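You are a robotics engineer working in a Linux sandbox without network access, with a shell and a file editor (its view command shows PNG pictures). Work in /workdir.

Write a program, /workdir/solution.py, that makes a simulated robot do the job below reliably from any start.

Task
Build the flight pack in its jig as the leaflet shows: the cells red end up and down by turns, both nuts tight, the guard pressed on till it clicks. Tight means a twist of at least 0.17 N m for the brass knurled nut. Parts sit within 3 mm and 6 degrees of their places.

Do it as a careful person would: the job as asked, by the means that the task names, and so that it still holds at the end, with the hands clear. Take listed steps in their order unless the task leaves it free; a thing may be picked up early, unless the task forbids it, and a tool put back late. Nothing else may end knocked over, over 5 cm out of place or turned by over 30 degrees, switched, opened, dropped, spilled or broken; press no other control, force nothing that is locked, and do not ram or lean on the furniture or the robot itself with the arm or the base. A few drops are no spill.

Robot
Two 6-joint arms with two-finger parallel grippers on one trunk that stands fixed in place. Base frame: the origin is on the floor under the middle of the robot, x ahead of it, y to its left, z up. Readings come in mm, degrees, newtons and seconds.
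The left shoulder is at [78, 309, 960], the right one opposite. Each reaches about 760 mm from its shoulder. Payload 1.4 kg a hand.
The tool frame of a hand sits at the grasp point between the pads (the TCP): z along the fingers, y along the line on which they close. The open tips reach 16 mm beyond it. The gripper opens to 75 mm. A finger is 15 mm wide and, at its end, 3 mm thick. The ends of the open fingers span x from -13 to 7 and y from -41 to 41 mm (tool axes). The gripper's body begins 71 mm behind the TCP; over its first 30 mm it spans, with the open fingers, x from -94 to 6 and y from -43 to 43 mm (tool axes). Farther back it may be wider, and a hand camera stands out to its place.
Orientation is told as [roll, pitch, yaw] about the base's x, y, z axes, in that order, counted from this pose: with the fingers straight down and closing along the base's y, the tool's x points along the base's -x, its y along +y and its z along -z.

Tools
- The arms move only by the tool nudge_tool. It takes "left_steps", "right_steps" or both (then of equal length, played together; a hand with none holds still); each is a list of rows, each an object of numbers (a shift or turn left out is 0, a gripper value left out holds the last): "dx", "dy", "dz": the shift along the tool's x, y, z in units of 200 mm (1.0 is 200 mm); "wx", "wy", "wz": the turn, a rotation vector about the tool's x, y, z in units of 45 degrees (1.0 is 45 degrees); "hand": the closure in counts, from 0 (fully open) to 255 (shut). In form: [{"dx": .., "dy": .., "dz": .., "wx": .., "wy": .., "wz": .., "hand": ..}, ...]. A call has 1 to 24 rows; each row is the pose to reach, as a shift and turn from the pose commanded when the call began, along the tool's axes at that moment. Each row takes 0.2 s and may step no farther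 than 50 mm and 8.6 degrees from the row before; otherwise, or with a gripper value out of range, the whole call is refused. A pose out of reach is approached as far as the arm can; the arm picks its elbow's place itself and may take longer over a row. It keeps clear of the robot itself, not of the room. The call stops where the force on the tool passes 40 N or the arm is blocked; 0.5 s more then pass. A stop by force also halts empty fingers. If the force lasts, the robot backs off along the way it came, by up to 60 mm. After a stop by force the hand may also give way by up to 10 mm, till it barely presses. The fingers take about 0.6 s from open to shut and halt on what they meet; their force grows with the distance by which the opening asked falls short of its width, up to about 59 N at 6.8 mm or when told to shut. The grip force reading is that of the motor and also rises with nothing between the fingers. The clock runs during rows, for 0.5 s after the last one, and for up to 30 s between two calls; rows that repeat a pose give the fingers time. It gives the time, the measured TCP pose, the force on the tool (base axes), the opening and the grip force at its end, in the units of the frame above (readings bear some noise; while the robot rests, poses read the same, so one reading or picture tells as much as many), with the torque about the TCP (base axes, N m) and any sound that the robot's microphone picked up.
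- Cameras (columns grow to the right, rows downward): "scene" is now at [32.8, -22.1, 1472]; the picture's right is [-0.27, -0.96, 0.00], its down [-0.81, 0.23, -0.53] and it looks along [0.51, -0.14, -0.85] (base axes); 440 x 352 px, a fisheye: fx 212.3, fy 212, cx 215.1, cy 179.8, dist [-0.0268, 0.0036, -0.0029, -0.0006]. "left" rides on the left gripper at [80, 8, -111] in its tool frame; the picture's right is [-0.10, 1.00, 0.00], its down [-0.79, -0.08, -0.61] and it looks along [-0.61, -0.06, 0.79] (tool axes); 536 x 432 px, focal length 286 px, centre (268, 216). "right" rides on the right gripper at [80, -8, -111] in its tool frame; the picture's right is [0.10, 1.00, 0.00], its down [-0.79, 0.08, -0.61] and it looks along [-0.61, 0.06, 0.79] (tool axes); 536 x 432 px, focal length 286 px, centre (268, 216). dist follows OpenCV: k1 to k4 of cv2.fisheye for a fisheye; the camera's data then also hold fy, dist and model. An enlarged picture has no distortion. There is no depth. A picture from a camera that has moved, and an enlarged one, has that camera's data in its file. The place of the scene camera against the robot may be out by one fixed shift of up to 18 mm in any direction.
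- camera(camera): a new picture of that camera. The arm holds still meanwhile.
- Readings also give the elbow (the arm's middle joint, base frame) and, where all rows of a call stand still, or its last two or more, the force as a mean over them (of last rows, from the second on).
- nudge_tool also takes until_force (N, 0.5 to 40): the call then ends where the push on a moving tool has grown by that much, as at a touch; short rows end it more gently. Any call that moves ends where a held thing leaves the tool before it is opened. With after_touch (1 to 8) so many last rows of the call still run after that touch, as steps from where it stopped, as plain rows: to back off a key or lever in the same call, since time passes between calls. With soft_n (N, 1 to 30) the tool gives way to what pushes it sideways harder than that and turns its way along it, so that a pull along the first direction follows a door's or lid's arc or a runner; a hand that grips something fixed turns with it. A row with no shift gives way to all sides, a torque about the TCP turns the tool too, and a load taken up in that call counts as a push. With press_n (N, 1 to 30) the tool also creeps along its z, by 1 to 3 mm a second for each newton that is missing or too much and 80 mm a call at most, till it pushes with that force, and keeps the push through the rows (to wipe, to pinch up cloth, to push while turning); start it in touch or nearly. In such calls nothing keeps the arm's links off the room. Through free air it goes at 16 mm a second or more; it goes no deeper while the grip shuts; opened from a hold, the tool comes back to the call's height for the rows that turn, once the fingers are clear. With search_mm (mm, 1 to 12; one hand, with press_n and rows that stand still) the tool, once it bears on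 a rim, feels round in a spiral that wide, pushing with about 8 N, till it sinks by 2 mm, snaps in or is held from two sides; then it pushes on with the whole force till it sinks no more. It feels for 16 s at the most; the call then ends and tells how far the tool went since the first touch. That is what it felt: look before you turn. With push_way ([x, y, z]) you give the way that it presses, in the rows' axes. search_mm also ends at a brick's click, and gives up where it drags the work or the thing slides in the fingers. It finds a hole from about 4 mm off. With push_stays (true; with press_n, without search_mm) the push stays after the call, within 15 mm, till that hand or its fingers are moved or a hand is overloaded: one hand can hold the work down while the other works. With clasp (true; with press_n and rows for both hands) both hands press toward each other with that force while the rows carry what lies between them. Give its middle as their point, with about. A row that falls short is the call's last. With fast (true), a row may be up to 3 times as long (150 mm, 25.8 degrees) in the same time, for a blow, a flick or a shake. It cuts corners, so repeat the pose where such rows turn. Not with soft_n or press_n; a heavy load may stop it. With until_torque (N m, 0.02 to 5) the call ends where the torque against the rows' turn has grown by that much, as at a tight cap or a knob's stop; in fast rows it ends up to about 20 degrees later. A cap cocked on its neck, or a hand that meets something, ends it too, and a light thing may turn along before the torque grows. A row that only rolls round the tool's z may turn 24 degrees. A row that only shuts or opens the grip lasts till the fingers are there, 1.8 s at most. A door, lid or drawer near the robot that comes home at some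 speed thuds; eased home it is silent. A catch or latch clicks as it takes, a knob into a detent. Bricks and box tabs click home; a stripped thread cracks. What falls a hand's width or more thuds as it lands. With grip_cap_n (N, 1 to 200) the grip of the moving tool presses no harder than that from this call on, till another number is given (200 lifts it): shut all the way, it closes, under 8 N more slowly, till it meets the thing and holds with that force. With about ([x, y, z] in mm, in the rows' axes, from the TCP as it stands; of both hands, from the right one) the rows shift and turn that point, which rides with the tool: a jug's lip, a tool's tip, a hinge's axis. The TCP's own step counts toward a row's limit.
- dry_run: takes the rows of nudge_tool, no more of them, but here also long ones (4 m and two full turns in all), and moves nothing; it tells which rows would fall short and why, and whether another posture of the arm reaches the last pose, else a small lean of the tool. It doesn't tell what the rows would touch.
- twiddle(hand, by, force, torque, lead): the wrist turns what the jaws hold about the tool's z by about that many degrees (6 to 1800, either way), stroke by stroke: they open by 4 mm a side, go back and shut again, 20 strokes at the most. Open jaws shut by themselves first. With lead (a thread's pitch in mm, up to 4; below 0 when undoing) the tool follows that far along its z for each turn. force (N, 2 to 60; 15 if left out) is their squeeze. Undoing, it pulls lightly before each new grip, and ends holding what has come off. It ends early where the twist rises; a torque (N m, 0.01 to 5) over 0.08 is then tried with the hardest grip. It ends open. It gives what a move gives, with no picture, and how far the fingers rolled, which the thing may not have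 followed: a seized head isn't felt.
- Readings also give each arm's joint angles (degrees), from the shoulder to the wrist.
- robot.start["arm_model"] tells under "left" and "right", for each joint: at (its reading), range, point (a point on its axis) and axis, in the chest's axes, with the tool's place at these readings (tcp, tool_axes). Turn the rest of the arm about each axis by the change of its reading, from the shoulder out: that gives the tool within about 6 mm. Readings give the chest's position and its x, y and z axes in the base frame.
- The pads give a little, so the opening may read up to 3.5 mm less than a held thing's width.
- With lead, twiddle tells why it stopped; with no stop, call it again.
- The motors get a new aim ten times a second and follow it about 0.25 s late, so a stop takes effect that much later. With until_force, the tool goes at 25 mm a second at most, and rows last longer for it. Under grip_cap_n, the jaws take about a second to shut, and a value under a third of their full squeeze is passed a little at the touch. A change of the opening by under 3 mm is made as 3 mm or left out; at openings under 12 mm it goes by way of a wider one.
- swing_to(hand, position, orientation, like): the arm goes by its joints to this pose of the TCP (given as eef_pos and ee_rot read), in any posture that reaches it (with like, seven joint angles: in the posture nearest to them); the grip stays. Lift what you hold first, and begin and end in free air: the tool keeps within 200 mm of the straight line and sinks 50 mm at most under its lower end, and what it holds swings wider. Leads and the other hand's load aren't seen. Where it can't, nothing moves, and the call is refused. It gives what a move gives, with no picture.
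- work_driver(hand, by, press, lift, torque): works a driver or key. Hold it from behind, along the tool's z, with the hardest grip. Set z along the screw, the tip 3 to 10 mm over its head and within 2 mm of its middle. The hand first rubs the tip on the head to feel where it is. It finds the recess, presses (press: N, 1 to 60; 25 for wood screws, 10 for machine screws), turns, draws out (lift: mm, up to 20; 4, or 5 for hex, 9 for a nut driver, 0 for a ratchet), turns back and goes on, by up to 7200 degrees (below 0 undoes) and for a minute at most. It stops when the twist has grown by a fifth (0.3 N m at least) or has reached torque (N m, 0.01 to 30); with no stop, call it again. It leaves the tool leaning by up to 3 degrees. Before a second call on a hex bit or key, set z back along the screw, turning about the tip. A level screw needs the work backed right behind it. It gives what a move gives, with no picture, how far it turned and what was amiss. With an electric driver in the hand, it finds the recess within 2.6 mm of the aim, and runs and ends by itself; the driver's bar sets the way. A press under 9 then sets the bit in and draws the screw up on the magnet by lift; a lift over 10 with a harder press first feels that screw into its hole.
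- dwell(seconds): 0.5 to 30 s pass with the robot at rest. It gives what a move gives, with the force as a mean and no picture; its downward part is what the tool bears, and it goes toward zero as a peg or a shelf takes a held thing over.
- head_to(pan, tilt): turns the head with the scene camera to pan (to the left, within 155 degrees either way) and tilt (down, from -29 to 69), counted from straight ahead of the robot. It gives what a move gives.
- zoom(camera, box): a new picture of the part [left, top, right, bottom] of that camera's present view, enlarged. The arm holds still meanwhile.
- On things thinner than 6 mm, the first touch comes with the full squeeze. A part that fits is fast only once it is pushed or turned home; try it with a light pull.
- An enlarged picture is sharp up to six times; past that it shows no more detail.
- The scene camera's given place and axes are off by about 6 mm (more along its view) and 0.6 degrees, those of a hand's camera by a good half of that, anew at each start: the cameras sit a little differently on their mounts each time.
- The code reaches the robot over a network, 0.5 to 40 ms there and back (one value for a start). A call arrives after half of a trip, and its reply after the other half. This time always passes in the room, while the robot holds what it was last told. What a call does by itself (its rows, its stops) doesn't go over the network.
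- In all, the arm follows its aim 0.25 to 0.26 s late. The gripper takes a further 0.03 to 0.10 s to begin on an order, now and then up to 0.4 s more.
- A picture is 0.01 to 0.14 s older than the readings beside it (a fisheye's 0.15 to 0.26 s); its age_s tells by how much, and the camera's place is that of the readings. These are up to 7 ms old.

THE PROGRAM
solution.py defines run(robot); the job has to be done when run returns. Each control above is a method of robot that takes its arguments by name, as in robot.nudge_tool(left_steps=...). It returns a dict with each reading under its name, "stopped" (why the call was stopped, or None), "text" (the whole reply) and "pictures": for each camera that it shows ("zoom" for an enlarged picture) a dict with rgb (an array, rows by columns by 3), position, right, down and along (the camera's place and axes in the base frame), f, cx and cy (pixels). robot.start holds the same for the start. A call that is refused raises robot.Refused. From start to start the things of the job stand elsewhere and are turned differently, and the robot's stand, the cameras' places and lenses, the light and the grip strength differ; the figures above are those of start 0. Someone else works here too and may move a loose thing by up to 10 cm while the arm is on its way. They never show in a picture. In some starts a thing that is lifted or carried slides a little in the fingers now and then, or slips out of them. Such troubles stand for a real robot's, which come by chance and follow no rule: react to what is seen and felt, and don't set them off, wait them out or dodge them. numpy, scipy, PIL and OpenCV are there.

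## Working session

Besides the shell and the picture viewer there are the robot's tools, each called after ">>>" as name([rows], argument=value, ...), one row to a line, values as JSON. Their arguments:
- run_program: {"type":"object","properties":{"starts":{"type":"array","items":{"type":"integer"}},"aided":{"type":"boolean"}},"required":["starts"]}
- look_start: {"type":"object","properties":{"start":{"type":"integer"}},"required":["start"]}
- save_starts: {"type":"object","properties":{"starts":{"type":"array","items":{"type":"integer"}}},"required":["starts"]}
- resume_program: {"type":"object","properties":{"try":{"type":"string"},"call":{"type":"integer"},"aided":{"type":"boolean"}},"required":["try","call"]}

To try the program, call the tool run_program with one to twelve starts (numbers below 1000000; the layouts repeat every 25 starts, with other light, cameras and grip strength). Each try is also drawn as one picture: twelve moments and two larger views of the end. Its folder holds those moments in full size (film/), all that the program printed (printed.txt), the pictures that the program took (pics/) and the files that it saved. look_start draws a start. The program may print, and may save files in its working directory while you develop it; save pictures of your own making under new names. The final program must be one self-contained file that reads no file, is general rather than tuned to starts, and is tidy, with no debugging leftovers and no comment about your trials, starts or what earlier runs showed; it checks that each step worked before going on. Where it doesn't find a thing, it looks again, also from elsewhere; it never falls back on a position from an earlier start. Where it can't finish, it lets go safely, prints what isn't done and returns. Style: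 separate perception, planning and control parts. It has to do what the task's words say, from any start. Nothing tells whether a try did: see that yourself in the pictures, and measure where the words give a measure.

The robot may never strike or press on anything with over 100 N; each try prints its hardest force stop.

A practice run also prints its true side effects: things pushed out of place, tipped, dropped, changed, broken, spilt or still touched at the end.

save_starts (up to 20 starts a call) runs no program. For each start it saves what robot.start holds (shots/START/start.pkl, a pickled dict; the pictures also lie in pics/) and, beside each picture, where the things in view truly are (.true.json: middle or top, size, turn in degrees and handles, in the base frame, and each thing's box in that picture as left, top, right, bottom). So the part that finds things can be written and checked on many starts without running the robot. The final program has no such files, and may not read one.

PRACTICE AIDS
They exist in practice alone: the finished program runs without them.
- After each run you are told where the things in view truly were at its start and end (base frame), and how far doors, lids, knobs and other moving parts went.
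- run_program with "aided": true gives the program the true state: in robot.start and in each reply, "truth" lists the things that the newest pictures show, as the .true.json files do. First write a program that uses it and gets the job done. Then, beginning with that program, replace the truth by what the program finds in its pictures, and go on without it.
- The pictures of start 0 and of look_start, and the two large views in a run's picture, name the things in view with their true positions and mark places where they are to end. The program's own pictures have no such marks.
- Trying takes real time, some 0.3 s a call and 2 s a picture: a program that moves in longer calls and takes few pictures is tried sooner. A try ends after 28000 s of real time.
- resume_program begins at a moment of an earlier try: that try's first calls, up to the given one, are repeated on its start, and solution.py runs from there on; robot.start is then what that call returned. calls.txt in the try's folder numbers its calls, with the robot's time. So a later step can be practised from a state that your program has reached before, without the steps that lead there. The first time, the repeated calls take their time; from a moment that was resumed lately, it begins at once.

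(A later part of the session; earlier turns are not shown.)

View /workdir/runs/060_start129/film.png

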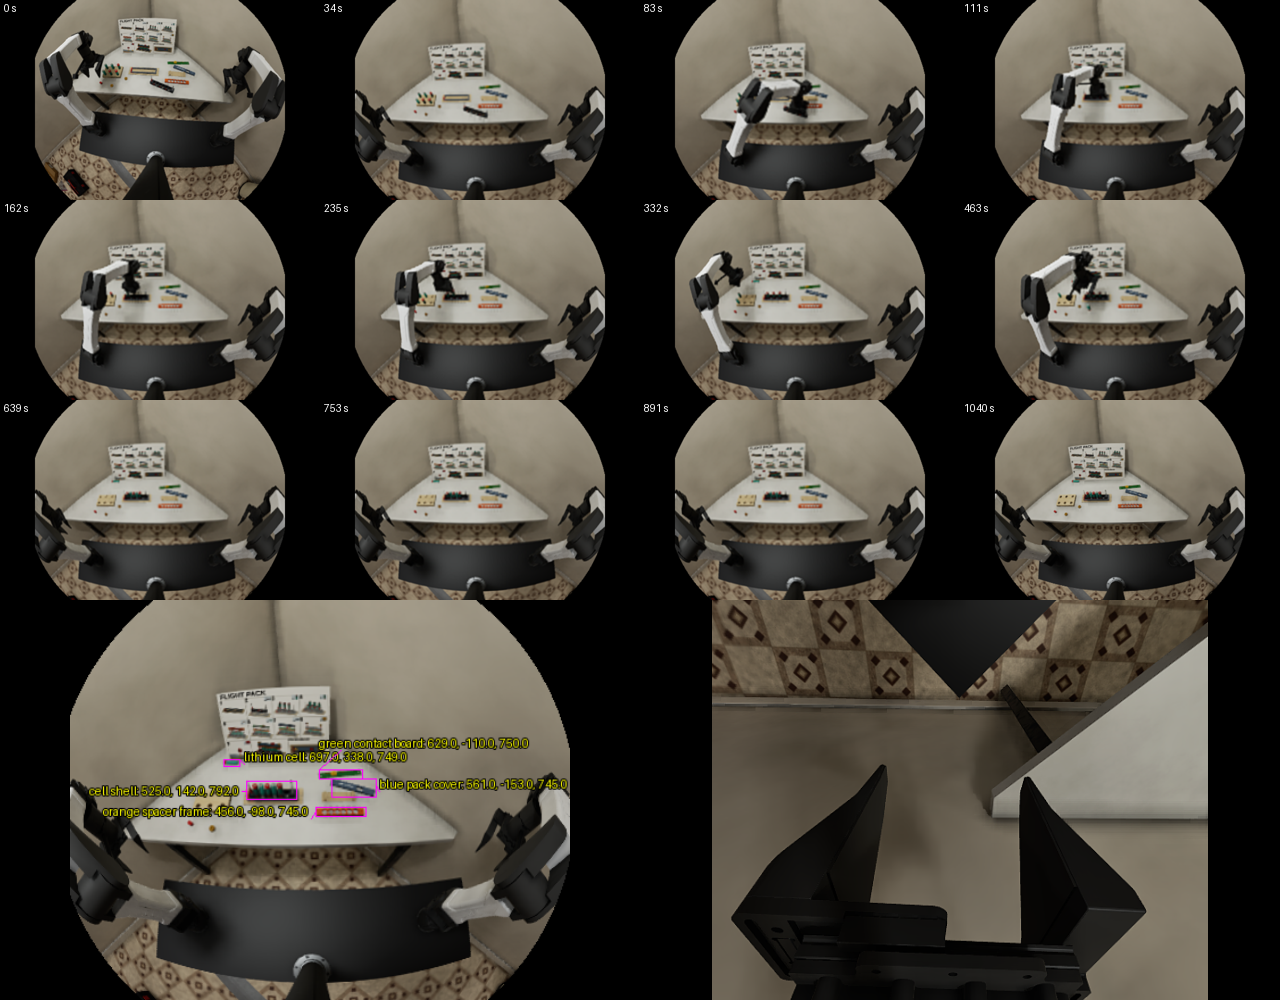

